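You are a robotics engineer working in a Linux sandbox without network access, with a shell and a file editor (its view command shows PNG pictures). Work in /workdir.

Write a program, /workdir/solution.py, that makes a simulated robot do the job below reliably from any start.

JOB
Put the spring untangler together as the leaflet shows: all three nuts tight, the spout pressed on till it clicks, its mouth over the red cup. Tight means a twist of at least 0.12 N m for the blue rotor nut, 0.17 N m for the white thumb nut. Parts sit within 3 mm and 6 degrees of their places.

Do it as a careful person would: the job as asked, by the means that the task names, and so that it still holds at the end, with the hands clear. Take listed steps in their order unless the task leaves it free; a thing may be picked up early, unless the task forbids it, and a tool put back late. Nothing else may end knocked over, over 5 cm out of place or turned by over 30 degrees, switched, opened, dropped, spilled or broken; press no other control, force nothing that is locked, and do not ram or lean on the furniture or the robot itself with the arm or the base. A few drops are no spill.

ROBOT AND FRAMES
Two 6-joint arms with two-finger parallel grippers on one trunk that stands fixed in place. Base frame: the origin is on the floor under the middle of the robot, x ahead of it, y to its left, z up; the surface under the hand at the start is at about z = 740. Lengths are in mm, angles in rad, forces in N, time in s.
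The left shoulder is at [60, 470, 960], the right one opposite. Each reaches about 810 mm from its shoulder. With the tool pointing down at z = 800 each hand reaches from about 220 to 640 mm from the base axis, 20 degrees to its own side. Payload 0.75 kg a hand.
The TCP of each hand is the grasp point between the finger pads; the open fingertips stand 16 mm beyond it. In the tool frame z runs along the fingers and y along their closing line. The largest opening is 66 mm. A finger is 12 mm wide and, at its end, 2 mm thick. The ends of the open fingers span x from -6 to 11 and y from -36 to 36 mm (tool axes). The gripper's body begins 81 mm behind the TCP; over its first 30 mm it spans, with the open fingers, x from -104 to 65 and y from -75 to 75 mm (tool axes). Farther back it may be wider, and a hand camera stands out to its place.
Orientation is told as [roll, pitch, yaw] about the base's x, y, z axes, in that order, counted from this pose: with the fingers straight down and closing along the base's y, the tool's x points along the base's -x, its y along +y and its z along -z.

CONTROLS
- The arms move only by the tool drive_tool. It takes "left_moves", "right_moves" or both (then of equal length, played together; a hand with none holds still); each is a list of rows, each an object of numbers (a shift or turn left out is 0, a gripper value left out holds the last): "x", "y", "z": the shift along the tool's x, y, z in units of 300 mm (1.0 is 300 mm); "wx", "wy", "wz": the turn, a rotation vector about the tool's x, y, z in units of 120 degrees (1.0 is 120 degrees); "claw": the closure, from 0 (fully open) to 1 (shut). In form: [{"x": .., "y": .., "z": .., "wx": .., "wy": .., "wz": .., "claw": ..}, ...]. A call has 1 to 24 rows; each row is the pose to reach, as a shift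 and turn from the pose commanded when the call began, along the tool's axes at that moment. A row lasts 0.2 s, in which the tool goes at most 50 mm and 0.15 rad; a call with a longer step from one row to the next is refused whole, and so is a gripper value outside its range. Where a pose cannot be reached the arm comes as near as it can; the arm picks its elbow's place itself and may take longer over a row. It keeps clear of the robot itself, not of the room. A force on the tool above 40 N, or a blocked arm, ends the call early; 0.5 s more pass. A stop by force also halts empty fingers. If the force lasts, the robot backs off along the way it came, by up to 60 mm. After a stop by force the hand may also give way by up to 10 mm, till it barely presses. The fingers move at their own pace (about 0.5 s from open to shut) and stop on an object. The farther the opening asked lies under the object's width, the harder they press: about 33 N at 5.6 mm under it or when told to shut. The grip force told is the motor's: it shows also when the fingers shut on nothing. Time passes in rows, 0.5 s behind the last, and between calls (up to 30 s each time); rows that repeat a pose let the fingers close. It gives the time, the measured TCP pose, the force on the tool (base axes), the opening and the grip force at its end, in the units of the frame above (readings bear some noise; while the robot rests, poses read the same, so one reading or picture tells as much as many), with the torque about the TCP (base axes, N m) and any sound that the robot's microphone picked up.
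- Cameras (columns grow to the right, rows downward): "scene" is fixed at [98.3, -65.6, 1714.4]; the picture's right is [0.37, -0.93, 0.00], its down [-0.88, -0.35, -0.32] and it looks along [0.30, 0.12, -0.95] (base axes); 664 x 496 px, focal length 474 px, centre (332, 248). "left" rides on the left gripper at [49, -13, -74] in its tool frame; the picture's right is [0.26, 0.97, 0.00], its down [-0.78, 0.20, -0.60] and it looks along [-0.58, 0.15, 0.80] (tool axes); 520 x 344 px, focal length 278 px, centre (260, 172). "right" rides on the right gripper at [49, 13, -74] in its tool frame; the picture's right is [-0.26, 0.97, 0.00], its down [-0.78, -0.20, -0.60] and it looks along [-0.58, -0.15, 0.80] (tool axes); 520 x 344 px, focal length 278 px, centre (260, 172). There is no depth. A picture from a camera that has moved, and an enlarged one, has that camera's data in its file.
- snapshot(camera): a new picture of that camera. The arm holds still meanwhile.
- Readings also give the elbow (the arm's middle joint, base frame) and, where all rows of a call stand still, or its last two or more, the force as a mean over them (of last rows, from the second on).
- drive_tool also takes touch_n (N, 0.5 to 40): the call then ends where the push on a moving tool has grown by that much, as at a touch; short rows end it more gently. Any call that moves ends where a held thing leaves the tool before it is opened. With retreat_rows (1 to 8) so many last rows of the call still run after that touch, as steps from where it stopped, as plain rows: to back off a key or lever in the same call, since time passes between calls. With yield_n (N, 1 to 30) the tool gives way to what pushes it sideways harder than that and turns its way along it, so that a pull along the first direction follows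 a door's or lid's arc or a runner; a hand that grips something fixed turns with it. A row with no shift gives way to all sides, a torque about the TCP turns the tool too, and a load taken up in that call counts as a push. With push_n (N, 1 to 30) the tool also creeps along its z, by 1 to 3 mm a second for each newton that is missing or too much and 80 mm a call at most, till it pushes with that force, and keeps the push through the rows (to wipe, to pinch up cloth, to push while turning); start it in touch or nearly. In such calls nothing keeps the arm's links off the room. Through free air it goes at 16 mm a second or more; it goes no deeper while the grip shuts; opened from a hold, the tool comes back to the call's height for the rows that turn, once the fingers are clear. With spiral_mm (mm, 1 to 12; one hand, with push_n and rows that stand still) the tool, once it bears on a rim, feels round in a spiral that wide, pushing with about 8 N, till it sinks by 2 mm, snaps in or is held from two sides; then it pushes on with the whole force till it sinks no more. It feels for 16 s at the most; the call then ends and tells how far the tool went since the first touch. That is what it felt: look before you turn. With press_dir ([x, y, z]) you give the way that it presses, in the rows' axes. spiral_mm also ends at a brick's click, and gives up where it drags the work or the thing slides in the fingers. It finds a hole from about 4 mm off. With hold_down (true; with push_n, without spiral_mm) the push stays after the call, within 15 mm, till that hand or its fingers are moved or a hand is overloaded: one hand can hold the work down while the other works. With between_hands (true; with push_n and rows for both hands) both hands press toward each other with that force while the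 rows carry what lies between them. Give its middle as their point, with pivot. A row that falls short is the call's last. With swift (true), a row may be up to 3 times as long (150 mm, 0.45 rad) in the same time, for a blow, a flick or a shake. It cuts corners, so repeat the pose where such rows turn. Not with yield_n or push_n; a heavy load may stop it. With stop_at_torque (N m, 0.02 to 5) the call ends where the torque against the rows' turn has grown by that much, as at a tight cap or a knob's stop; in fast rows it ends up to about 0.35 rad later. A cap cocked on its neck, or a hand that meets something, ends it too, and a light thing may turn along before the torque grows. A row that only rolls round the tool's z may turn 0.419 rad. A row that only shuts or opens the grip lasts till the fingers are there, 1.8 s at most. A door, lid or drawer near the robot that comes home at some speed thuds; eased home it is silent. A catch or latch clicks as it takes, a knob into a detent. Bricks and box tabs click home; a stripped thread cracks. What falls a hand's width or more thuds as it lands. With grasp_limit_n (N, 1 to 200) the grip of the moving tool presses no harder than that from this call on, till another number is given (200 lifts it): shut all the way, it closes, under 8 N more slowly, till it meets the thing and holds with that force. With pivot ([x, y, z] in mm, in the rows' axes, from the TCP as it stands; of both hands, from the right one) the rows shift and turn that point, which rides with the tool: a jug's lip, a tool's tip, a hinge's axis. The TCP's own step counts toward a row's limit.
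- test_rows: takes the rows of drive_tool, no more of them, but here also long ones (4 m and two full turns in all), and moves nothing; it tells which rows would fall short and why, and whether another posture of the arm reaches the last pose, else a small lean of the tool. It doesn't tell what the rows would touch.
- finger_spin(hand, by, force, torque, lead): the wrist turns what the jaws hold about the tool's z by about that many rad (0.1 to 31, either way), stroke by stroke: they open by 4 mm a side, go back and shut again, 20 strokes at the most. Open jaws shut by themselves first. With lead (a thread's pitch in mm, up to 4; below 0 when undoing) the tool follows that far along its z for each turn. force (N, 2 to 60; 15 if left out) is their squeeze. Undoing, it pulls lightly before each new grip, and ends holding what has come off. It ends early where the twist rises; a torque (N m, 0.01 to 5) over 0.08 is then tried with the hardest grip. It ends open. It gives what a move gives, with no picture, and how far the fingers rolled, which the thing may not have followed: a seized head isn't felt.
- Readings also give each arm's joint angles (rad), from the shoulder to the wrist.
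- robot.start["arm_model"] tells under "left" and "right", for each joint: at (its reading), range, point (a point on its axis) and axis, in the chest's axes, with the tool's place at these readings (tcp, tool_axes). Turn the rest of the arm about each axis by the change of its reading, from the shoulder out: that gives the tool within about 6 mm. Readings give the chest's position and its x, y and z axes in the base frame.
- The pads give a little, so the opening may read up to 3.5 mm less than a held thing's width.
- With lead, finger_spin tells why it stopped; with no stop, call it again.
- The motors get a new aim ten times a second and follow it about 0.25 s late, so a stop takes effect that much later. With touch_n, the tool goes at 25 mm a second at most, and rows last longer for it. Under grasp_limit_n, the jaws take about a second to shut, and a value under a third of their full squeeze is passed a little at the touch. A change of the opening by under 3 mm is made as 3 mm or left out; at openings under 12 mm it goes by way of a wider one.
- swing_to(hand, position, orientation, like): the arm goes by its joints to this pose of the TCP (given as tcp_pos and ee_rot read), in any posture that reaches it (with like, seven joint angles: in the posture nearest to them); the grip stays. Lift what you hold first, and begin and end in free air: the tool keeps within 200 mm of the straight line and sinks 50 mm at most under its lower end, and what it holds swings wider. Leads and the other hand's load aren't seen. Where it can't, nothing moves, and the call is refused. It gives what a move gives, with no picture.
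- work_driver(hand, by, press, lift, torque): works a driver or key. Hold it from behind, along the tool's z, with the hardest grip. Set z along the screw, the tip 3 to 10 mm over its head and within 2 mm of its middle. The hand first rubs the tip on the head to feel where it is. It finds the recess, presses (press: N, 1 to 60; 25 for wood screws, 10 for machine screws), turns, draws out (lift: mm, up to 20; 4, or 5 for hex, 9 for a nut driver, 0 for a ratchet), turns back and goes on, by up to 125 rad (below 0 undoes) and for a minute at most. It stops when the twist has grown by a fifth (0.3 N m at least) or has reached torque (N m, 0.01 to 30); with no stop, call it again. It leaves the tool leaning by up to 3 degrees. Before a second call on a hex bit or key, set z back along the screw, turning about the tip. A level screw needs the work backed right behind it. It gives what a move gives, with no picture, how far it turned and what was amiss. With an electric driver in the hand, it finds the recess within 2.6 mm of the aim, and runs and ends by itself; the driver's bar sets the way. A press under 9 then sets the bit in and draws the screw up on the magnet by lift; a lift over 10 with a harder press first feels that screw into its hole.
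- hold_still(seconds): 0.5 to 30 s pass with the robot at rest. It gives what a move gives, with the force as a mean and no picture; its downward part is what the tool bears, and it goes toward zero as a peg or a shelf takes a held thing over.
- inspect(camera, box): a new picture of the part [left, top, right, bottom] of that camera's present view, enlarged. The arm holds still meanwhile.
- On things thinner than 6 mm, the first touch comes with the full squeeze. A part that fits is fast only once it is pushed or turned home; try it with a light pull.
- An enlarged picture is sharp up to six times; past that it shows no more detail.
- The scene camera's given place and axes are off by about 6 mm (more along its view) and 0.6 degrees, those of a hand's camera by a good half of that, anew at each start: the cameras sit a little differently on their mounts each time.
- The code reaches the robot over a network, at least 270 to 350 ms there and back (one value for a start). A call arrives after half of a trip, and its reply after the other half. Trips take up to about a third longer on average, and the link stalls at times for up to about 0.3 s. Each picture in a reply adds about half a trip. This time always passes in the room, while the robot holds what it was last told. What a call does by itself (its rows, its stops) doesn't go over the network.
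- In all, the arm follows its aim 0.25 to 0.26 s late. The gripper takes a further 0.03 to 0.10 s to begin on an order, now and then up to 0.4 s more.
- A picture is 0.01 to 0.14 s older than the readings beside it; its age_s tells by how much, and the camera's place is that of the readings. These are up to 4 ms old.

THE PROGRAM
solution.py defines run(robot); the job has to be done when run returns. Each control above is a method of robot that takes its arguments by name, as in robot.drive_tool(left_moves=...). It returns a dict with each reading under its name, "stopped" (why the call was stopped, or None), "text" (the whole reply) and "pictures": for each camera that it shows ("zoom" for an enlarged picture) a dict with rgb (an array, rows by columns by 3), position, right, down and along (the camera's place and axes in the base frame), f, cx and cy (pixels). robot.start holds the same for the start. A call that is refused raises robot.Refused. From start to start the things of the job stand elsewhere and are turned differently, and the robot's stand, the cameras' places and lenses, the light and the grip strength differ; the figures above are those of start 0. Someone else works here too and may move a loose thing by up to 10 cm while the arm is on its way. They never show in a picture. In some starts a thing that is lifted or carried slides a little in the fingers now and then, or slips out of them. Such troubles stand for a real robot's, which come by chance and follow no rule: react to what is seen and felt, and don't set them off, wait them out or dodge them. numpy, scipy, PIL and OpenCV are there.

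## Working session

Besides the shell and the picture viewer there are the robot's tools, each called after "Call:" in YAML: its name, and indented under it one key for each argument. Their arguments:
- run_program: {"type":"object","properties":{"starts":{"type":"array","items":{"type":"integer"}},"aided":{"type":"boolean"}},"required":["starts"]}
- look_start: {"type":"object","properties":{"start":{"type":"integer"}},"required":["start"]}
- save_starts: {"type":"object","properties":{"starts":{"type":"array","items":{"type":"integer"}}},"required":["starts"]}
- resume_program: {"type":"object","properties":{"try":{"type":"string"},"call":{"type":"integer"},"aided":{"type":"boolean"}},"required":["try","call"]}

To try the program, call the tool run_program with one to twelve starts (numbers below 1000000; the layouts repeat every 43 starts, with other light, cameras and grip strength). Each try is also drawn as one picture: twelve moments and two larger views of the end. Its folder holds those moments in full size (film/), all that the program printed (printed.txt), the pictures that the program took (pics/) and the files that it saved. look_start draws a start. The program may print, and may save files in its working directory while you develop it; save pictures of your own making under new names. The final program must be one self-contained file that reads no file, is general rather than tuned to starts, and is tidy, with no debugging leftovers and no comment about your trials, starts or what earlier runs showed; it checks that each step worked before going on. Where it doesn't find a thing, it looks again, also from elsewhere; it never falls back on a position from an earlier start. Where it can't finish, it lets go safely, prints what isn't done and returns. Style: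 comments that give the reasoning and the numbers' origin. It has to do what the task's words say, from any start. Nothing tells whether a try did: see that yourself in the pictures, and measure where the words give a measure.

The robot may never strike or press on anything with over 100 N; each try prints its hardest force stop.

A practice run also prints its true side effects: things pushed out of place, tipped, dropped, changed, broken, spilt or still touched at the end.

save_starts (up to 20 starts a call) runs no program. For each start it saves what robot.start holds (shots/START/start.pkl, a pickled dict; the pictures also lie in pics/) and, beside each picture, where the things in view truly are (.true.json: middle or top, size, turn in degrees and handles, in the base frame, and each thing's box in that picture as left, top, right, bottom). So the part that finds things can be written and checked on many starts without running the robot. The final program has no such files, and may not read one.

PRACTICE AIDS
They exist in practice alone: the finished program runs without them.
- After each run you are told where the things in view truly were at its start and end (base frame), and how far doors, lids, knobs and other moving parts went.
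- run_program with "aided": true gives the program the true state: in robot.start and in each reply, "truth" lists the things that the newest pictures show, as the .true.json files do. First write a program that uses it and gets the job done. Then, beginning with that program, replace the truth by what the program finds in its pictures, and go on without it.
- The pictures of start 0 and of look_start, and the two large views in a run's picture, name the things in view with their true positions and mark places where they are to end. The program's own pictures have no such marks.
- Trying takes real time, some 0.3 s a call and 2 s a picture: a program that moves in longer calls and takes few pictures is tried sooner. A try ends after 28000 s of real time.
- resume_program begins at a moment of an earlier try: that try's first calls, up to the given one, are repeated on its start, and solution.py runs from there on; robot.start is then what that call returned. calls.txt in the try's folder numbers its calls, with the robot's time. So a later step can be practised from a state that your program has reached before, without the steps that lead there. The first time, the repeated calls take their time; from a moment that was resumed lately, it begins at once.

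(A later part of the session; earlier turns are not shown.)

View /workdir/pics/b.png

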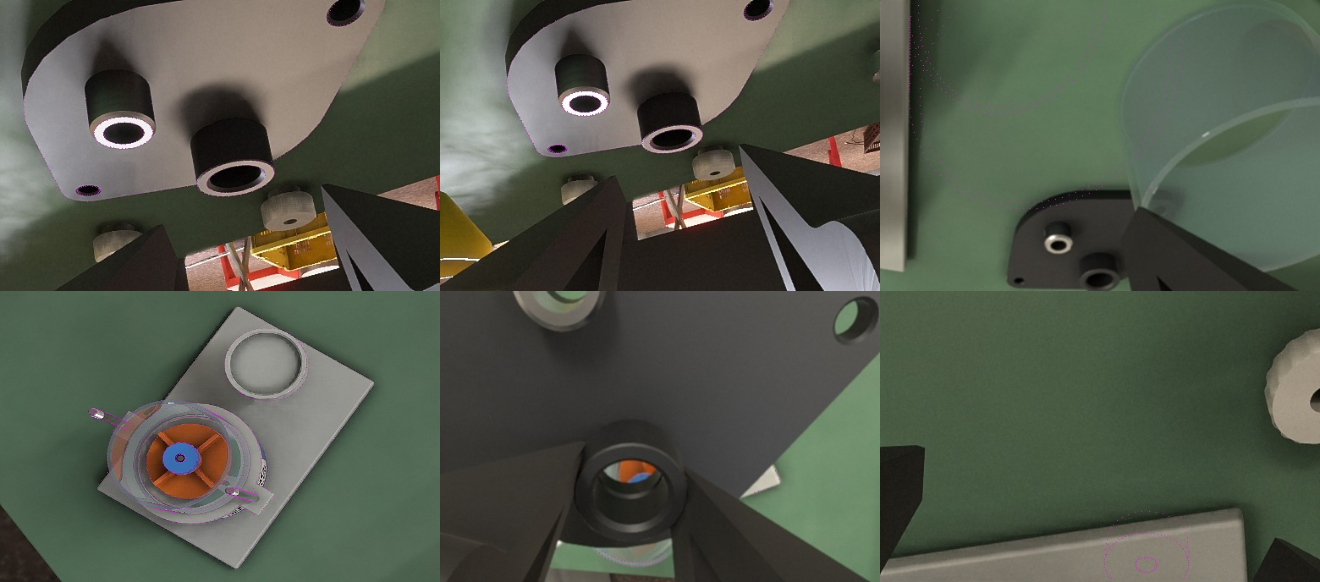

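```bash
cd /workdir && wc -l src/*.py && cat build.sh && cat dev/cfg.py && cat src/10_geom.py src/20_shapes.py
```

```text
   185 src/10_geom.py
   377 src/20_shapes.py
   158 src/25_parts.py
   315 src/30_vision.py
   297 src/40_arm.py
   170 src/50_room.py
   363 src/60_bench.py
   302 src/65_hands.py
   363 src/70_fitting.py
   135 src/80_job.py
  2665 total
#!/bin/bash
# build.sh [exp file]  -> solution.py (with debug hooks when an experiment is given)
cd /workdir; cat src/*.py > solution.py
if [ -n "$1" ]; then cat dev/debug.py "$@" >> solution.py; fi
python3 -m py_compile solution.py && wc -l solution.py
dict()
"""Puts the spring untangler together with two soft, inexact arms.

Order, from the leaflet: base, rotor, blue nut, drum, lid, two white nuts, cup, spout, funnel.

The arms' readings are off by degrees and their joints stick, so every part has a measured edge
model that is fitted to the pictures: on the table to grasp it, in the fingers to know how it is
held, and on the base to know where the hand truly is. Lengths are in mm, angles in rad, and a
pose is a 4 x 4 matrix.
"""
from copy import copy
from functools import lru_cache
from itertools import combinations, product

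import cv2
import numpy as np
from scipy import ndimage
from scipy.optimize import least_squares
from scipy.spatial import ConvexHull, cKDTree
from scipy.spatial.transform import Rotation

PI, DEG = np.pi, np.pi / 180
UP = np.array([0.0, 0.0, 1.0])
TABLE = 740.0
HANDS = ("left", "right")


class Trouble(Exception):
    """A step can't be carried out as things stand."""


# --------------------------------------------------------------------------------------- poses

def turn(vector):
    return Rotation.from_rotvec(vector).as_matrix()


def turn_of(R):
    return Rotation.from_matrix(R[:3, :3]).as_rotvec()


def rx(a):
    c, s = np.cos(a), np.sin(a)
    return np.array([[1, 0, 0], [0, c, -s], [0, s, c]])


def ry(a):
    c, s = np.cos(a), np.sin(a)
    return np.array([[c, 0, s], [0, 1, 0], [-s, 0, c]])


def rz(a):
    c, s = np.cos(a), np.sin(a)
    return np.array([[c, -s, 0], [s, c, 0], [0, 0, 1]])


def pose(p=(0, 0, 0), R=None):
    T = np.eye(4)
    T[:3, 3] = p
    if R is not None:
        T[:3, :3] = R
    return T


def inv(T):
    return pose(-T[:3, :3].T @ T[:3, 3], T[:3, :3].T)


def apply(T, points):
    return np.asarray(points, float) @ T[:3, :3].T + T[:3, 3]


def nudge(x):
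    """The pose of a six-vector: shift, then rotation vector."""
    return pose(x[:3], turn(x[3:]))


def gap(A, B):
    """The six-vector that leads from A to B, in A's axes."""
    D = inv(A) @ B
    return np.r_[D[:3, 3], turn_of(D)]


def adjoint(T):
    """Takes a six-vector in T's own axes to the axes that T is given in."""
    R, A = T[:3, :3], np.zeros((6, 6))
    A[:3, :3] = A[3:, 3:] = R
    A[:3, 3:] = np.cross(T[:3, 3], R.T).T
    return A


def spread(shift, degrees):
    """Covariance of a six-vector from its standard deviations."""
    return np.diag(np.r_[np.ones(3) * shift, np.ones(3) * degrees * DEG] ** 2)


def flat(x, y, yaw=0.0, z=TABLE):
    return pose((x, y, z), rz(yaw))


def yaw_of(T):
    return np.arctan2(T[1, 0], T[0, 0])


def tilt_of(T):
    return np.arccos(np.clip(T[2, 2], -1, 1))


def wrap(a):
    return (a + PI) % (2 * PI) - PI


def norm(v):
    return float(np.linalg.norm(v))


def unit(v):
    return np.asarray(v, float) / norm(v)


def blend(A, B, t):
    x = gap(A, B)
    return A @ nudge(t * x)


# ---------------------------------------------------------------------------------- kinematics

# Link lengths and the upper arm's crank, from the joint points of robot.start["arm_model"].
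UPPER_ARM, FOREARM, HAND, CRANK = 305.9, 300.0, 200.0, 0.1974
SHOULDER = {"left": np.array([60.0, 470.0, 960.0]), "right": np.array([60.0, -470.0, 960.0])}
MIRROR = {"left": -1, "right": 1}
JOINT_LOW = np.array([-3.05, -1.81, 0.22, -3.05, -1.83, -3.05])
JOINT_HIGH = np.array([3.05, 1.22, 3.10, 3.05, 2.19, 3.05])
DOWN = np.diag([-1.0, 1.0, -1.0])


def forward(hand, q):
    s = MIRROR[hand]
    waist = rz(s * q[0])
    fore = waist @ ry(q[1] + q[2])
    R = fore @ rz(s * q[3]) @ ry(q[4]) @ rz(s * q[5])
    upper = waist @ ry(q[1] + CRANK)
    return pose(SHOULDER[hand] + UPPER_ARM * upper[:, 2] + FOREARM * fore[:, 2] + HAND * R[:, 2], R)


def backward(hand, T, like=None):
    """Joint angles with the elbow up, nearest to `like`; None where the arm is too short."""
    s = MIRROR[hand]
    w = T[:3, 3] - HAND * T[:3, 2] - SHOULDER[hand]
    d = norm(w)
    if not 100 < d < UPPER_ARM + FOREARM - 0.01:
        return None
    heading = np.arctan2(w[1], w[0])
    inner = np.arccos((UPPER_ARM ** 2 + d * d - FOREARM ** 2) / (2 * UPPER_ARM * d))
    q1 = np.arctan2(np.hypot(w[0], w[1]), w[2]) - inner - CRANK
    q2 = np.arccos((d * d - UPPER_ARM ** 2 - FOREARM ** 2) / (2 * UPPER_ARM * FOREARM)) + CRANK
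    M = (rz(heading) @ ry(q1 + q2)).T @ T[:3, :3]
    q3, q4 = np.arctan2(M[1, 2], M[0, 2]), np.arccos(np.clip(M[2, 2], -1, 1))
    q5 = np.arctan2(M[2, 1], -M[2, 0])
    if abs(wrap(s * q3 - (0 if like is None else like[3]))) > PI / 2:
        q3, q4, q5 = wrap(q3 + PI), -q4, wrap(q5 + PI)
    q = np.array([s * heading, q1, q2, s * q3, q4, s * q5])
    if like is not None:
        q[5] = like[5] + wrap(q[5] - like[5])
    return q


def jacobian(hand, q):
    """Shift of the TCP and turn of the tool, in base axes, for each joint."""
    s = MIRROR[hand]
    T, waist = forward(hand, q), rz(s * q[0])
    fore = waist @ ry(q[1] + q[2])
    elbow = SHOULDER[hand] + UPPER_ARM * (waist @ ry(q[1] + CRANK))[:, 2]
    wrist = T[:3, 3] - HAND * T[:3, 2]
    axes = np.array([s * UP, waist[:, 1], waist[:, 1], s * fore[:, 2],
                     (fore @ rz(s * q[3]))[:, 1], s * T[:3, 2]])
    points = np.array([SHOULDER[hand], SHOULDER[hand], elbow, wrist, wrist, wrist])
    return np.vstack([np.cross(axes, T[:3, 3] - points).T, axes.T])


def camera_mount(hand):
    """The hand camera's nominal pose in the tool frame, as the task gives it."""
    s = MIRROR[hand]
    axes = np.array([[-0.2567 * s, 0.9665, 0], [-0.7752, -0.2060 * s, -0.5972],
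                     [-0.5772, -0.1532 * s, 0.8021]])
    return pose((48.9, 12.6 * s, -74.1), Rotation.from_matrix(axes.T).as_matrix())


# -------------------------------------------------------------------------------------- shapes

class Shape:
    """A rigid thing: the edges that a picture shows of it, coloured spots, and its solid."""

    def __init__(self):
        self.points, self.tangents = np.zeros((0, 3)), np.zeros((0, 3))
        self.spots, self.spot_normals, self.colours = np.zeros((0, 3)), np.zeros((0, 3)), []
        self.limbs, self.pipes = [], []               # outlines that depend on the viewpoint
        self.cones, self.blocks, self.balls = [], [], []
        self.underside = None                         # a Shape of edges that show from below only

    def edge(self, points, tangents):
        self.points = np.vstack([self.points, points])
        self.tangents = np.vstack([self.tangents, tangents])

    def circle(self, x, y, z, r, first=0.0, last=2 * PI, step=2.0):
        n = max(int(r * (last - first) / step), int(2.5 * (last - first)))
        a = first + (np.arange(n) + 0.5) / n * (last - first)
        self.edge(np.c_[x + r * np.cos(a), y + r * np.sin(a), z + 0 * a],
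                  np.c_[-np.sin(a), np.cos(a), 0 * a])

    def line(self, a, b, step=2.5):
        a, b = np.array(a, float), np.array(b, float)
        n = max(2, int(norm(b - a) / step))
        t = (np.arange(n)[:, None] + 1) / (n + 1)
        self.edge(a + t * (b - a), np.tile(unit(b - a), (n, 1)))

    def cone(self, x, y, z0, z1, r0, r1=None, outline=True, solid=True):
        cone = (x, y, z0, z1, r0, r0 if r1 is None else r1)
        if outline:
            self.limbs.append(cone)
        if solid:
            self.cones.append(cone)

    def hull(self, corners):
        hull = ConvexHull(corners)
        planes = np.unique(hull.equations.round(5), axis=0)
        self.blocks.append((planes[:, :3], -planes[:, 3], hull.points[hull.simplices]))

    def block(self, low, high):
        self.hull(list(product(*zip(low, high))))

    def paint(self, colour, spots, normals=UP):
        spots = np.array(spots, float)
        self.spots = np.vstack([self.spots, spots])
        self.spot_normals = np.vstack([self.spot_normals, np.broadcast_to(normals, spots.shape)])
        self.colours += [colour] * len(spots)

    def paint_ring(self, colour, x, y, z, r, n, facing=(0, 1)):
        """Spots on a circle; `facing` is their normal's outward and upward part."""
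        a = (np.arange(n) + 0.5) * 2 * PI / n
        out = np.c_[np.cos(a), np.sin(a), 0 * a]
        self.paint(colour, [x, y, z] + r * out, facing[0] * out + facing[1] * UP)

    def bottom(self, colour, *radii):
        """A flat underside with circles of these radii on it."""
        self.underside = Shape()
        for r in radii:
            self.underside.circle(0, 0, 0, r, step=min(0.2 * r, 2))
        self.paint_ring(colour, 0, 0, 0, 0.8 * max(radii), 10, (0, -1))

    def edges(self, eye):
        """Edge points and their tangents as seen from `eye`, hidden ones included."""
        shapes = [self, self.underside] if self.underside and eye[2] < 0 else [self]
        P, T = [s.points for s in shapes], [s.tangents for s in shapes]
        for x, y, z0, z1, r0, r1 in self.limbs:
            e = eye - [x, y, z0]
            cosine = (r0 + (r1 - r0) / (z1 - z0) * e[2]) / max(np.hypot(e[0], e[1]), 1e-6)
            if abs(cosine) > 0.95:
                continue
            n = max(2, int(np.hypot(z1 - z0, r1 - r0) / 2.5))
            t = (np.arange(n)[:, None] + 1) / (n + 1)
            for side in (1, -1):
                a = np.arctan2(e[1], e[0]) + side * np.arccos(cosine)
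                out = np.array([np.cos(a), np.sin(a), 0])
                low, high = [x, y, z0] + r0 * out, [x, y, z1] + r1 * out
                P.append(low + t * (high - low))
                T.append(np.tile(unit(high - low), (n, 1)))
        for middle, along, r in self.pipes:
            v = eye - middle
            v -= along * (v * along).sum(1, keepdims=True)
            d = np.maximum(np.linalg.norm(v, axis=1, keepdims=True), r)
            for side in (1, -1):
                P.append(middle + r / d * (r / d * v
                                           + side * np.sqrt(1 - (r / d) ** 2) * np.cross(along, v)))
                T.append(along)
        return np.vstack(P), np.vstack(T)

    def hides(self, P, eye, grow=-0.3):
        """Which of the points the solid, grown by `grow`, covers as seen from `eye`."""
        D = eye - P
        hidden = np.zeros(len(P), bool)
        for normals, limits, _ in self.blocks:
            room, rate = limits + grow - P @ normals.T, D @ normals.T
            t = room / np.where(abs(rate) < 1e-9, 1e-9, rate)
            hidden |= (np.where(rate <= -1e-9, t, 0).max(1).clip(0)
                       < np.where(rate > -1e-9, t, 1).min(1).clip(None, 1))
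        for centre, r in self.balls:
            t = (((centre - P) * D).sum(1) / (D * D).sum(1)).clip(0, 1)
            hidden |= np.linalg.norm(centre - P - t[:, None] * D, axis=1) < r + grow
        rise = np.where(abs(D[:, 2]) < 1e-9, 1e-9, D[:, 2])
        for x, y, z0, z1, r0, r1 in self.cones:
            a, b = (z0 - grow - P[:, 2]) / rise, (z1 + grow - P[:, 2]) / rise
            low, high = np.minimum(a, b).clip(0), np.maximum(a, b).clip(None, 1)
            slope = (r1 - r0) / (z1 - z0)
            r, dr, off = r0 + grow + slope * (P[:, 2] - z0), slope * rise, P[:, :2] - [x, y]
            A = (D[:, :2] ** 2).sum(1) - dr * dr
            B, C = (off * D[:, :2]).sum(1) - r * dr, (off * off).sum(1) - r * r
            nearest = np.clip(-B / np.maximum(A, 1e-9), low, np.maximum(low, high))
            hidden |= (low < high) & (np.min([A * t * t + 2 * B * t + C
                                              for t in (low, nearest, high)], axis=0) < 0)
        return hidden

    def skin(self, step=3.0):
        """Points all over the solid's surface, for keeping clear of it."""
        out = []
        for x, y, z0, z1, r0, r1 in self.cones or self.limbs:
            rings = [(z0 + t * (z1 - z0), r0 + t * (r1 - r0))
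                     for t in np.linspace(0, 1, int((z1 - z0) / step) + 2)]
            if self.cones:
                rings += [(z1, r) for r in np.arange(0, r1, step)]
            for z, r in rings:
                a = np.linspace(0, 2 * PI, int(2 * PI * r / step) + 4)
                out.append(np.c_[x + r * np.cos(a), y + r * np.sin(a), z + 0 * a])
        for a, b, c in (triangle for *_, triangles in self.blocks for triangle in triangles):
            for t in np.linspace(0, 1, int(max(norm(b - a), norm(c - a)) / step) + 2):
                out.append(np.linspace(a + t * (b - a), a + t * (c - a),
                                       int(t * norm(c - b) / step) + 2))
        ways = np.array([unit(v) for v in np.mgrid[-1:2, -1:2, -1:2].reshape(3, -1).T if v.any()])
        out = np.vstack(out + [centre + r * ways for centre, r in self.balls])
        return out[np.unique((out / (0.7 * step)).round(), axis=0, return_index=True)[1]]


# All sizes below were measured by fitting these same edges to close-ups from many sides. A part's
# origin is the middle of its underside, and z points up as it sits in the finished untangler.
RING_TOP, DISC_TOP, COLLAR_TOP, SHAFT_TIP, ROD_TIP = 72.0, 76.2, 80.2, 109.6, 166.0
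ROD_Y, DISH_X, DISH_FLOOR, DISH_TOP = 52.0, 92.0, 72.0, 78.0
ROTOR_HEIGHT, DRUM_HEIGHT, LID_THICK = 16.0, 70.0, 8.0
SOCKET_X, SOCKET_TOP, SPIGOT_X, SPIGOT_TOP = -18.0, 22.0, 24.0, 20.0
SPOUT_RISE, SPOUT_SPAN, SPOUT_COLLAR, FUNNEL_SUNK = 33.0, 67.0, 15.7, 17.0
PLATE = np.array([(-58, -62), (126, -62), (126, 62), (-58, 62)], float)


def base_shape():
    """Origin on the table under the shaft; x points to the cup's dish."""
    s = Shape()
    for a, b in zip(PLATE, np.roll(PLATE, 1, 0)):
        s.line((*a, 10), (*b, 10), step=4)
    s.block((-58, -62, 0), (126, 62, 10))
    s.paint("grey", [(x, y, 10) for x in range(-48, 120, 24) for y in (-52, -26, 26, 52)])
    s.cone(0, 0, 10, 66, 41.9)                                                     # motor
    s.circle(0, 0, 11, 41.8, step=4)
    s.paint_ring("blue", 0, 0, 22, 41.7, 16, (1, 0))
    s.cone(0, 0, 66, RING_TOP, 47, outline=False)
    s.circle(0, 0, 66, 47, step=4)
    s.circle(0, 0, RING_TOP, 47, step=3)
    s.cone(0, 0, 70, DISC_TOP, 36, outline=False)
    s.circle(0, 0, DISC_TOP, 36, step=3)
    s.paint_ring("grey", 0, 0, DISC_TOP, 26, 12)
    s.block((-10, -61, 65), (10, 61, 71.4))                                        # the rods' ears
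    for side in (1, -1):
        corners = [(x, side * y, 71.4) for x, y in ((-10, 47), (-10, 61), (10, 61), (10, 47))]
        for a, b in zip(corners, corners[1:]):
            s.line(a, b)
        s.cone(0, side * ROD_Y, RING_TOP, ROD_TIP - 1, 2.8)
        s.circle(0, side * ROD_Y, ROD_TIP, 2)
    s.cone(0, 0, 75, COLLAR_TOP, 7, outline=False)                                 # shaft
    s.circle(0, 0, COLLAR_TOP, 7)
    s.cone(0, 0, COLLAR_TOP, 95.4, 3.9)
    s.cone(0, 0, 95.4, SHAFT_TIP - 1, 2.8)
    s.circle(0, 0, SHAFT_TIP, 2)
    s.cone(DISH_X, 0, 10, 66, 11.9)                                                # dish
    s.cone(DISH_X, 0, 66, DISH_TOP, 28.5)
    s.circle(DISH_X, 0, 66, 28.5, step=3)
    s.circle(DISH_X, 0, DISH_TOP + 0.4, 28.5, step=3)
    s.circle(DISH_X, 0, DISH_TOP - 0.4, 24.7, step=3)
    s.paint_ring("grey", DISH_X, 0, DISH_TOP, 14, 6)
    return s


def rotor_shape():
    s = Shape()
    s.cone(0, 0, 0, 4, 29, outline=False)
    s.circle(0, 0, 4, 29)
    s.cone(0, 0, 4, ROTOR_HEIGHT, 9)
    s.circle(0, 0, ROTOR_HEIGHT, 9, step=1)
    s.circle(0, 0, ROTOR_HEIGHT, 4.15, step=1)
    s.block((-28, -1.5, 0), (28, 1.5, 14))
    s.block((-1.5, -28, 0), (1.5, 28, 14))
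    for k in range(4):
        for side in (1.5, -1.5):
            s.line(rz(k * PI / 2) @ (10, side, 14), rz(k * PI / 2) @ (28, side, 14))
    s.paint_ring("orange", 0, 0, 4, 24, 16)
    s.paint_ring("orange", 0, 0, ROTOR_HEIGHT, 6.5, 6)
    s.bottom("orange", 29, 4.15)
    return s


def nut_shape(colour, r, height, boss):
    s = Shape()
    s.cone(0, 0, 0, 5.6, boss, outline=False)
    s.cone(0, 0, 5.6, height, r)
    s.circle(0, 0, height, r, step=1)
    s.circle(0, 0, 5.6, r)
    s.circle(0, 0, height, 3.05, step=0.6)
    s.paint_ring(colour, 0, 0, height, r - 2.5, 12)
    s.paint_ring(colour, 0, 0, height, 5.5, 6)
    s.paint_ring(colour, 0, 0, 10, r, 10, (1, 0))
    s.paint("dark", [(0, 0, height), (0, 0, 0)], [UP, -UP])
    s.bottom(colour, boss, 3.05)
    return s


def drum_shape():
    s = Shape()
    s.cone(0, 0, 0, DRUM_HEIGHT, 40, solid=False)              # one sees through it
    for z, r in product((0, DRUM_HEIGHT), (37, 40)):
        s.circle(0, 0, z, r, step=2.5)
    for z in (15, 35, 55):
        s.paint_ring("glass", 0, 0, z, 40, 14, (1, 0))
    return s


def lid_shape():
    """The spigot for the spout lies toward +x, the funnel's socket toward -x."""
    s, big, small = Shape(), 43.0, 9.1
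    a = np.arcsin((big - small) / ROD_Y)
    for half in (0, PI):
        s.circle(0, 0, LID_THICK, big, half - a, half + a)
        s.circle(0, ROD_Y * np.cos(half), LID_THICK, small, half + a, half + PI - a)
        s.circle(0, ROD_Y * np.cos(half), LID_THICK, 3.85, step=0.8)
        for side in (1, -1):
            s.line(rz(half) @ (side * big * np.cos(a), big * np.sin(a), LID_THICK),
                   rz(half) @ (side * small * np.cos(a), ROD_Y + small * np.sin(a), LID_THICK))
    s.underside = Shape()
    s.underside.edge(s.points * (1, 1, 0), s.tangents)
    s.underside.circle(SOCKET_X, 0, 0, 9.35)
    s.underside.circle(SPIGOT_X, 0, 0, 4.75, step=1)
    for t in np.linspace(-1, 1, 17):
        s.cone(0, t * ROD_Y, 0, LID_THICK, big - (big - small) * abs(t), outline=False)
    s.cone(SOCKET_X, 0, LID_THICK, SOCKET_TOP, 12.4, outline=False)
    s.circle(SOCKET_X, 0, SOCKET_TOP, 12.4)
    s.circle(SOCKET_X, 0, SOCKET_TOP, 9.35)
    s.cone(SPIGOT_X, 0, LID_THICK, SPIGOT_TOP - 1, 7.9)
    s.circle(SPIGOT_X, 0, SPIGOT_TOP, 7.0, step=1)
    s.circle(SPIGOT_X, 0, SPIGOT_TOP, 4.75, step=1)
    s.paint("dark", [(x * k, y, LID_THICK) for k in (1, -1) for x, y in
                     ((3, 0), (36, 12), (36, -12), (24, 28), (24, -28), (8, 24), (8, -24),
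                      (10, 44), (10, -44))])
    s.paint_ring("grey", SPIGOT_X, 0, SPIGOT_TOP, 6.2, 6)
    s.paint_ring("dark", 0, 0, 0, 34, 10, (0, -1))
    return s


def cup_shape():
    s = Shape()
    s.cone(0, 0, 0, 48, 24)
    s.circle(0, 0, 48, 24, step=1.5)
    s.circle(0, 0, 48, 21.8, step=1.5)
    s.circle(0, 0, 0, 24)
    s.paint_ring("red", 0, 0, 48, 19, 12)
    for z in (8, 36):
        s.paint_ring("red", 0, 0, z, 24, 12, (1, 0))
    s.paint_ring("red", 0, 0, 0, 16, 10, (0, -1))
    return s


def funnel_shape():
    s = Shape()
    s.cone(0, 0, 0, 13, 8)
    s.cone(0, 0, 13, 42, 9, 28)
    s.cone(0, 0, 42, 52, 28)
    s.circle(0, 0, 52, 28, step=1.5)
    s.circle(0, 0, 52, 25.8, step=1.5)
    s.circle(0, 0, 42, 28)
    s.paint_ring("yellow", 0, 0, 52, 23, 14)
    s.paint_ring("yellow", 0, 0, 52, 12, 6)
    for z, r in ((6, 8), (20, 13.6), (34, 22.8), (46, 28)):
        s.paint_ring("yellow", 0, 0, z, r, 10, (1, -0.6 * (13 < z < 42)))
    s.bottom("yellow", 7.7, 5.5)
    return s


def spout_shape():
    """Origin in the mouth of the collar that goes on the lid; x points to the outlet."""
    s, r, inner, outer, mouth = Shape(), 7.9, 10.0, 16.0, -8.0
    path = [((0, 0, z), UP) for z in np.linspace(SPOUT_COLLAR + 1.5, SPOUT_RISE - inner, 3)]
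    path += [((inner * (1 - np.cos(a)), 0, SPOUT_RISE - inner * (1 - np.sin(a))),
              (np.sin(a), 0, np.cos(a))) for a in np.linspace(0, PI / 2, 9)[1:-1]]
    path += [((x, 0, SPOUT_RISE), (1, 0, 0)) for x in np.linspace(inner, SPOUT_SPAN - outer, 18)]
    path += [((SPOUT_SPAN - outer * (1 - np.sin(a)), 0, SPOUT_RISE - outer * (1 - np.cos(a))),
              (np.cos(a), 0, -np.sin(a))) for a in np.linspace(0, PI / 2, 11)[1:-1]]
    middle, along = (np.array(v, float) for v in zip(*path))
    s.pipes.append((middle, along, r))
    s.balls += [(centre, r - 0.2) for centre in middle]
    s.cone(0, 0, 0, SPOUT_COLLAR, 11)
    s.cone(SPOUT_SPAN, 0, mouth, SPOUT_RISE - outer, r)
    s.circle(0, 0, 0, 11, step=1.5)
    s.circle(0, 0, SPOUT_COLLAR, 11, step=1.5)
    s.circle(SPOUT_SPAN, 0, mouth, r, step=1.5)
    inside = [*middle[::2], *[(SPOUT_SPAN, 0, z) for z in (-3, 2, 7, 12)],
              *[(x, 0, z) for x in (-6, 0, 6) for z in (4, 11)]]
    s.paint("white", inside, (0, 0, 0))                       # no normal: seen from any side
    return s


def board_shape():
    """The wooden peg board: no part of the job, but parts may lie on or against it."""
    s, corners = Shape(), np.array([(-49, -62), (49, -62), (49, 62), (-49, 62)])
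    for a, b in zip(corners, np.roll(corners, 1, 0)):
        s.line((*a, 12), (*b, 12))
    s.block((-49, -62, 0), (49, 62, 12))
    for x, y, low, top, r in ((-10.8, 28.3, 12, 26, 4.7), (-31, -40, 12, 25.6, 11),
                              (-31, -40, 25.6, 38, 6.5), (36.2, -41.4, 12, 20.5, 10.3)):
        s.cone(x, y, low, top, r, outline=False)
        s.circle(x, y, top, r, step=2.5)
    s.paint("wood", [(x, y, 12) for x in range(-40, 41, 20) for y in range(-52, 53, 26)])
    return s


SHAPES = {"base": base_shape(), "board": board_shape(), "rotor": rotor_shape(),
          "drum": drum_shape(), "lid": lid_shape(), "cup": cup_shape(), "funnel": funnel_shape(),
          "spout": spout_shape(), "blue nut": nut_shape("blue", 11.5, 14, 7.2),
          "white nut": nut_shape("white", 12.1, 15, 7.6)}


@lru_cache(maxsize=None)
def skin(name):
    if name == "drum":                                # its edge model has no solid
        return np.vstack([SHAPES[name].skin(2.5) * (k, k, 1) for k in (1, 37 / 40)])
    return SHAPES[name].skin(2.5)


def size_of(name):
    return np.ptp(skin(name), axis=0).max() / 2


def colour_of(name):
    colours = SHAPES[name].colours
    return max(colours, key=colours.count)


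def middle_of(name, T):
    points = skin(name)
    return apply(T, (points.min(0) + points.max(0)) / 2)


FINGER_TIP, PAD_X, WIDEST = 16.0, 3.4, 66.0


@lru_cache(maxsize=None)
def fingers_shape(opening):
    """Both fingers in the tool frame: wedges whose middle lies PAD_X off the wrist's axis."""
    s = Shape()
    for side in (1, -1):
        def corner(back, across, outer):
            half, y = ((5.0 + 0.21 * back, min(1.8 + 0.43 * back, 26)) if outer
                       else (4.6 + 0.35 * back, 0.095 * back))
            return PAD_X + across * min(half, 28), side * (opening / 2 + y), FINGER_TIP - back
        s.hull([corner(*c) for c in product((0, 56, 67, 92), (1, -1), (0, 1))])
        s.line(corner(0.1, 1, 0), corner(0.4, -1, 0), step=1.5)
        s.line(corner(1, 1, 1), corner(33, 1, 1), step=1.5)
        s.line(corner(1, -1, 0), corner(30, -1, 0), step=1.5)
    return s


def hand_shape():
    """The gripper behind the fingers: rail, camera, the block opposite it, and the wrist."""
    s = Shape()
    s.block((-25, -76, -112), (28, 76, -76))
    s.block((25, -28, -105), (66, 28, -67))
    s.block((-114, -28, -150), (-25, 28, -100))
    s.block((-40, -42, -240), (40, 42, -112))
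    return s
```

```bash
cd /workdir && cat src/25_parts.py
```

```text
# ------------------------------------------------------------------------------ parts and holds

class Hold:
    """A way to grip a part: the tool's pose in the part's frame, and the width between the pads."""

    def __init__(self, contact, closing, approach, width, beyond=6.0, pad=PAD_X, fits=True, cost=0.0):
        R = np.array([np.cross(closing, approach), closing, approach]).T
        self.G = pose(contact - R @ (pad, 0, FINGER_TIP - beyond), R)
        self.contact, self.width, self.beyond, self.cost = contact, width, beyond, cost
        self.fits = fits                              # whether the part can be assembled so
        self.opening, self.margin = min(width + 13, WIDEST), 2.5      # margin: to its neighbours

    def slid(self, G):
        """This hold as it has really turned out."""
        hold = copy(self)
        hold.G = G
        return hold

    def snug(self):
        """This hold for a tight spot: the fingers open less and don't go as deep."""
        hold = self.slid(self.G @ pose((0, 0, 2.5 - self.beyond)))
        hold.opening, hold.margin = self.width + 6.5, 1.4
        return hold


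def fan(contact, closing, approach, width, leans, both=False, **details):
    """Holds that lean about the closing line, so that the pads stay flat on the part."""
    closings = [np.array(closing, float)] + both * [-np.array(closing, float)]
    return [Hold(np.array(contact, float), c, turn(np.multiply(closing, lean * DEG)) @ approach,
                 width, **details) for c in closings for lean in leans]


def make_holds():
    x, y, down = np.eye(3)[0], np.eye(3)[1], -UP
    upright = (0, 15, -15, 30, -30, 42, -42, 52, -52)
    fallen = (70, -70, 90, -90, 110, -110, 135, -135, 160, -160, 180)
    holds = {
        "rotor": (fan((20, 0, 11.5), y, down, 3, upright[:3], beyond=5)
                  + fan((21, 0, 11.5), y, down, 3, upright[:7], True, beyond=2.5, fits=False, cost=1)),
        "drum": fan((0, 38.5, 62), y, down, 3, upright, True, beyond=7),
        "lid": [h for a in np.arange(12) * PI / 6
                for h in fan((SOCKET_X, 0, 17), rz(a) @ y, down, 24.8, upright[:7], beyond=5.5)],
        "spout": fan((3, 0, 23.5), y, down, 15.8, (0, 12, -12), True),
        "base": []}
    for a in np.arange(24) * PI / 12:                 # round things, which let the base swivel
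        holds["base"] += fan((DISH_X, 0, 72), rz(a) @ y, down, 57, upright)
        holds["base"] += fan((0, 0, 90), rz(a) @ y, down, 7.8, upright, cost=2)
    for side in (1, -1):
        for along in (30, 38, 46):
            holds["spout"] += fan((along, 0, SPOUT_RISE), UP, side * y, 15.8, upright, True,
                                  beyond=4.5, fits=False)
        for leg, width in (((SPOUT_SPAN, 0, 3), 15.8), ((0, 0, 8), 22)):
            holds["spout"] += fan(leg, x, side * y, width, upright, True, beyond=4.5, fits=False,
                                  cost=0.5)
    for name, height, width in (("cup", 36, 48), ("funnel", 47, 56)):
        holds[name] = fan((0, 0, height), y, down, width, upright)
        holds[name] += fan((0, 0, height), y, down, width, fallen, fits=False)
    for name, width in (("blue nut", 23), ("white nut", 24.4)):
        # To be spun, a nut has to sit on the wrist's axis.
        holds[name] = fan((0, 0, 10), y, down, width, (0,), pad=0)
        holds[name] += fan((0, 0, 10), y, down, width, upright[1:] + fallen, fits=False)
    return holds


HOLDS = make_holds()
ROUND = [pose(R=rz(a)) for a in np.arange(24) * PI / 12]
# Turns about its own axis that leave a part looking the same.
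SAME = {"rotor": ROUND[::6], **dict.fromkeys(("lid", "spout", "base", "board"), ROUND[:1])}


class Part:
    """`place` is its pose on the base, `entry` how far above that it meets what it goes on."""

    def __init__(self, name, place=(0, 0, 0), entry=0.0):
        self.name, self.shape = name, SHAPES[name]
        self.place, self.entry = pose(place), entry
        self.hover = 45.0 if name == "drum" else entry + 16           # the drum, over the rotor
        self.T, self.fitted = None, False             # T: where it lies; None while not known
        self.hold = None                              # the last one it was taken with
        self.height, self.tight = 0.0, False          # of a nut on its thread
        self.same = SAME.get(name, ROUND)
        self.turns = ROUND if name == "rotor" else self.same          # that it may be fitted with


def make_parts():
    """In the leaflet's order."""
    hub, lid = COLLAR_TOP + ROTOR_HEIGHT, RING_TOP + DRUM_HEIGHT
    top = lid + LID_THICK
    return [Part("rotor", (0, 0, COLLAR_TOP), SHAFT_TIP - COLLAR_TOP),
            Part("blue nut", (0, 0, hub), SHAFT_TIP - hub),
            Part("drum", (0, 0, RING_TOP), DISC_TOP - RING_TOP),
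            Part("lid", (0, 0, lid), ROD_TIP - lid),
            Part("white nut", (0, ROD_Y, top), ROD_TIP - top),
            Part("white nut", (0, -ROD_Y, top), ROD_TIP - top),
            Part("cup", (DISH_X, 0, DISH_FLOOR), DISH_TOP - DISH_FLOOR),
            Part("spout", (SPIGOT_X, 0, top), SPIGOT_TOP - LID_THICK),
            Part("funnel", (SOCKET_X, 0, lid + SOCKET_TOP - FUNNEL_SUNK), FUNNEL_SUNK)]


# Thin plastic is held gently, in N.
GRIP_LIMIT = {"cup": 12, "funnel": 12}


def laid(name, R):
    """The pose in which a thing in this attitude touches the table, centred on the origin."""
    points = skin(name) @ R[:3, :3].T
    low, high = points.min(0), points.max(0)
    return pose(-np.r_[(low + high)[:2] / 2, low[2]], R[:3, :3])


def make_rests():
    """The attitudes in which each thing can lie on the table, the usual one first."""
    side, over = ry(PI / 2), rx(PI)
    # On its side the funnel rests on its band and the tip of its stem, the spout on its collar.
    rests = {"blue nut": [side, over], "white nut": [side, over], "cup": [side, over],
             "rotor": [over], "lid": [over], "drum": [side], "base": [], "board": [],
             "funnel": [ry(np.arctan2(42, 20)), over]}
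    rests = {name: [np.eye(3)] + more for name, more in rests.items()}
    rests["spout"] = [ry(2.5 * DEG) @ rx(side * 90 * DEG) for side in (1, -1)]
    return {name: [laid(name, R) for R in rests[name]] for name in rests}


RESTS = make_rests()


def levelled(name, T):
    """T set exactly to a resting attitude, if it is within 4 degrees of one."""
    middle = skin(name).mean(0)
    for rest in RESTS[name] if name != "spout" else []:
        up = T[:3, :3] @ rest[2, :3]
        if name not in SAME:                          # a round thing rests at any turn
            up = T[:3, :3] @ np.r_[unit(T[2, :2] + 1e-9) * norm(rest[2, :2]), rest[2, 2]]
        if up[2] > np.cos(4 * DEG):
            R = turn(np.cross(up, UP)) @ T[:3, :3]
            return pose(apply(T, middle) - R @ middle, R)
    return T


def spinless(part, cov):
    """Takes the freedom to turn about its own axis from a round thing: no picture shows it."""
    if part.name in SAME:
        return cov
    keep = np.diag([1, 1, 1, 1, 1, 0.0])
    return keep @ cov @ keep + spread(0.01, 0.01)


def resting(part, T, shift, height=0.8, tilt=0.5):
    """Uncertainty of a thing that lies on the table and may be `shift` mm off."""
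    if part.name == "spout":                          # it lies at any angle, propped on other things
        height, tilt = max(height, 0.5 + 0.5 * shift), max(tilt, 1 + shift)
    return spinless(part, seen_from(pose(middle_of(part.name, T)), T, (shift, shift, height),
                                    (tilt, tilt, 1.5 * shift)))


def convincing(name, found):
    return found.count >= 20 and found.edges > 0.45 and (found.paint > 0.45 or name == "drum")
```

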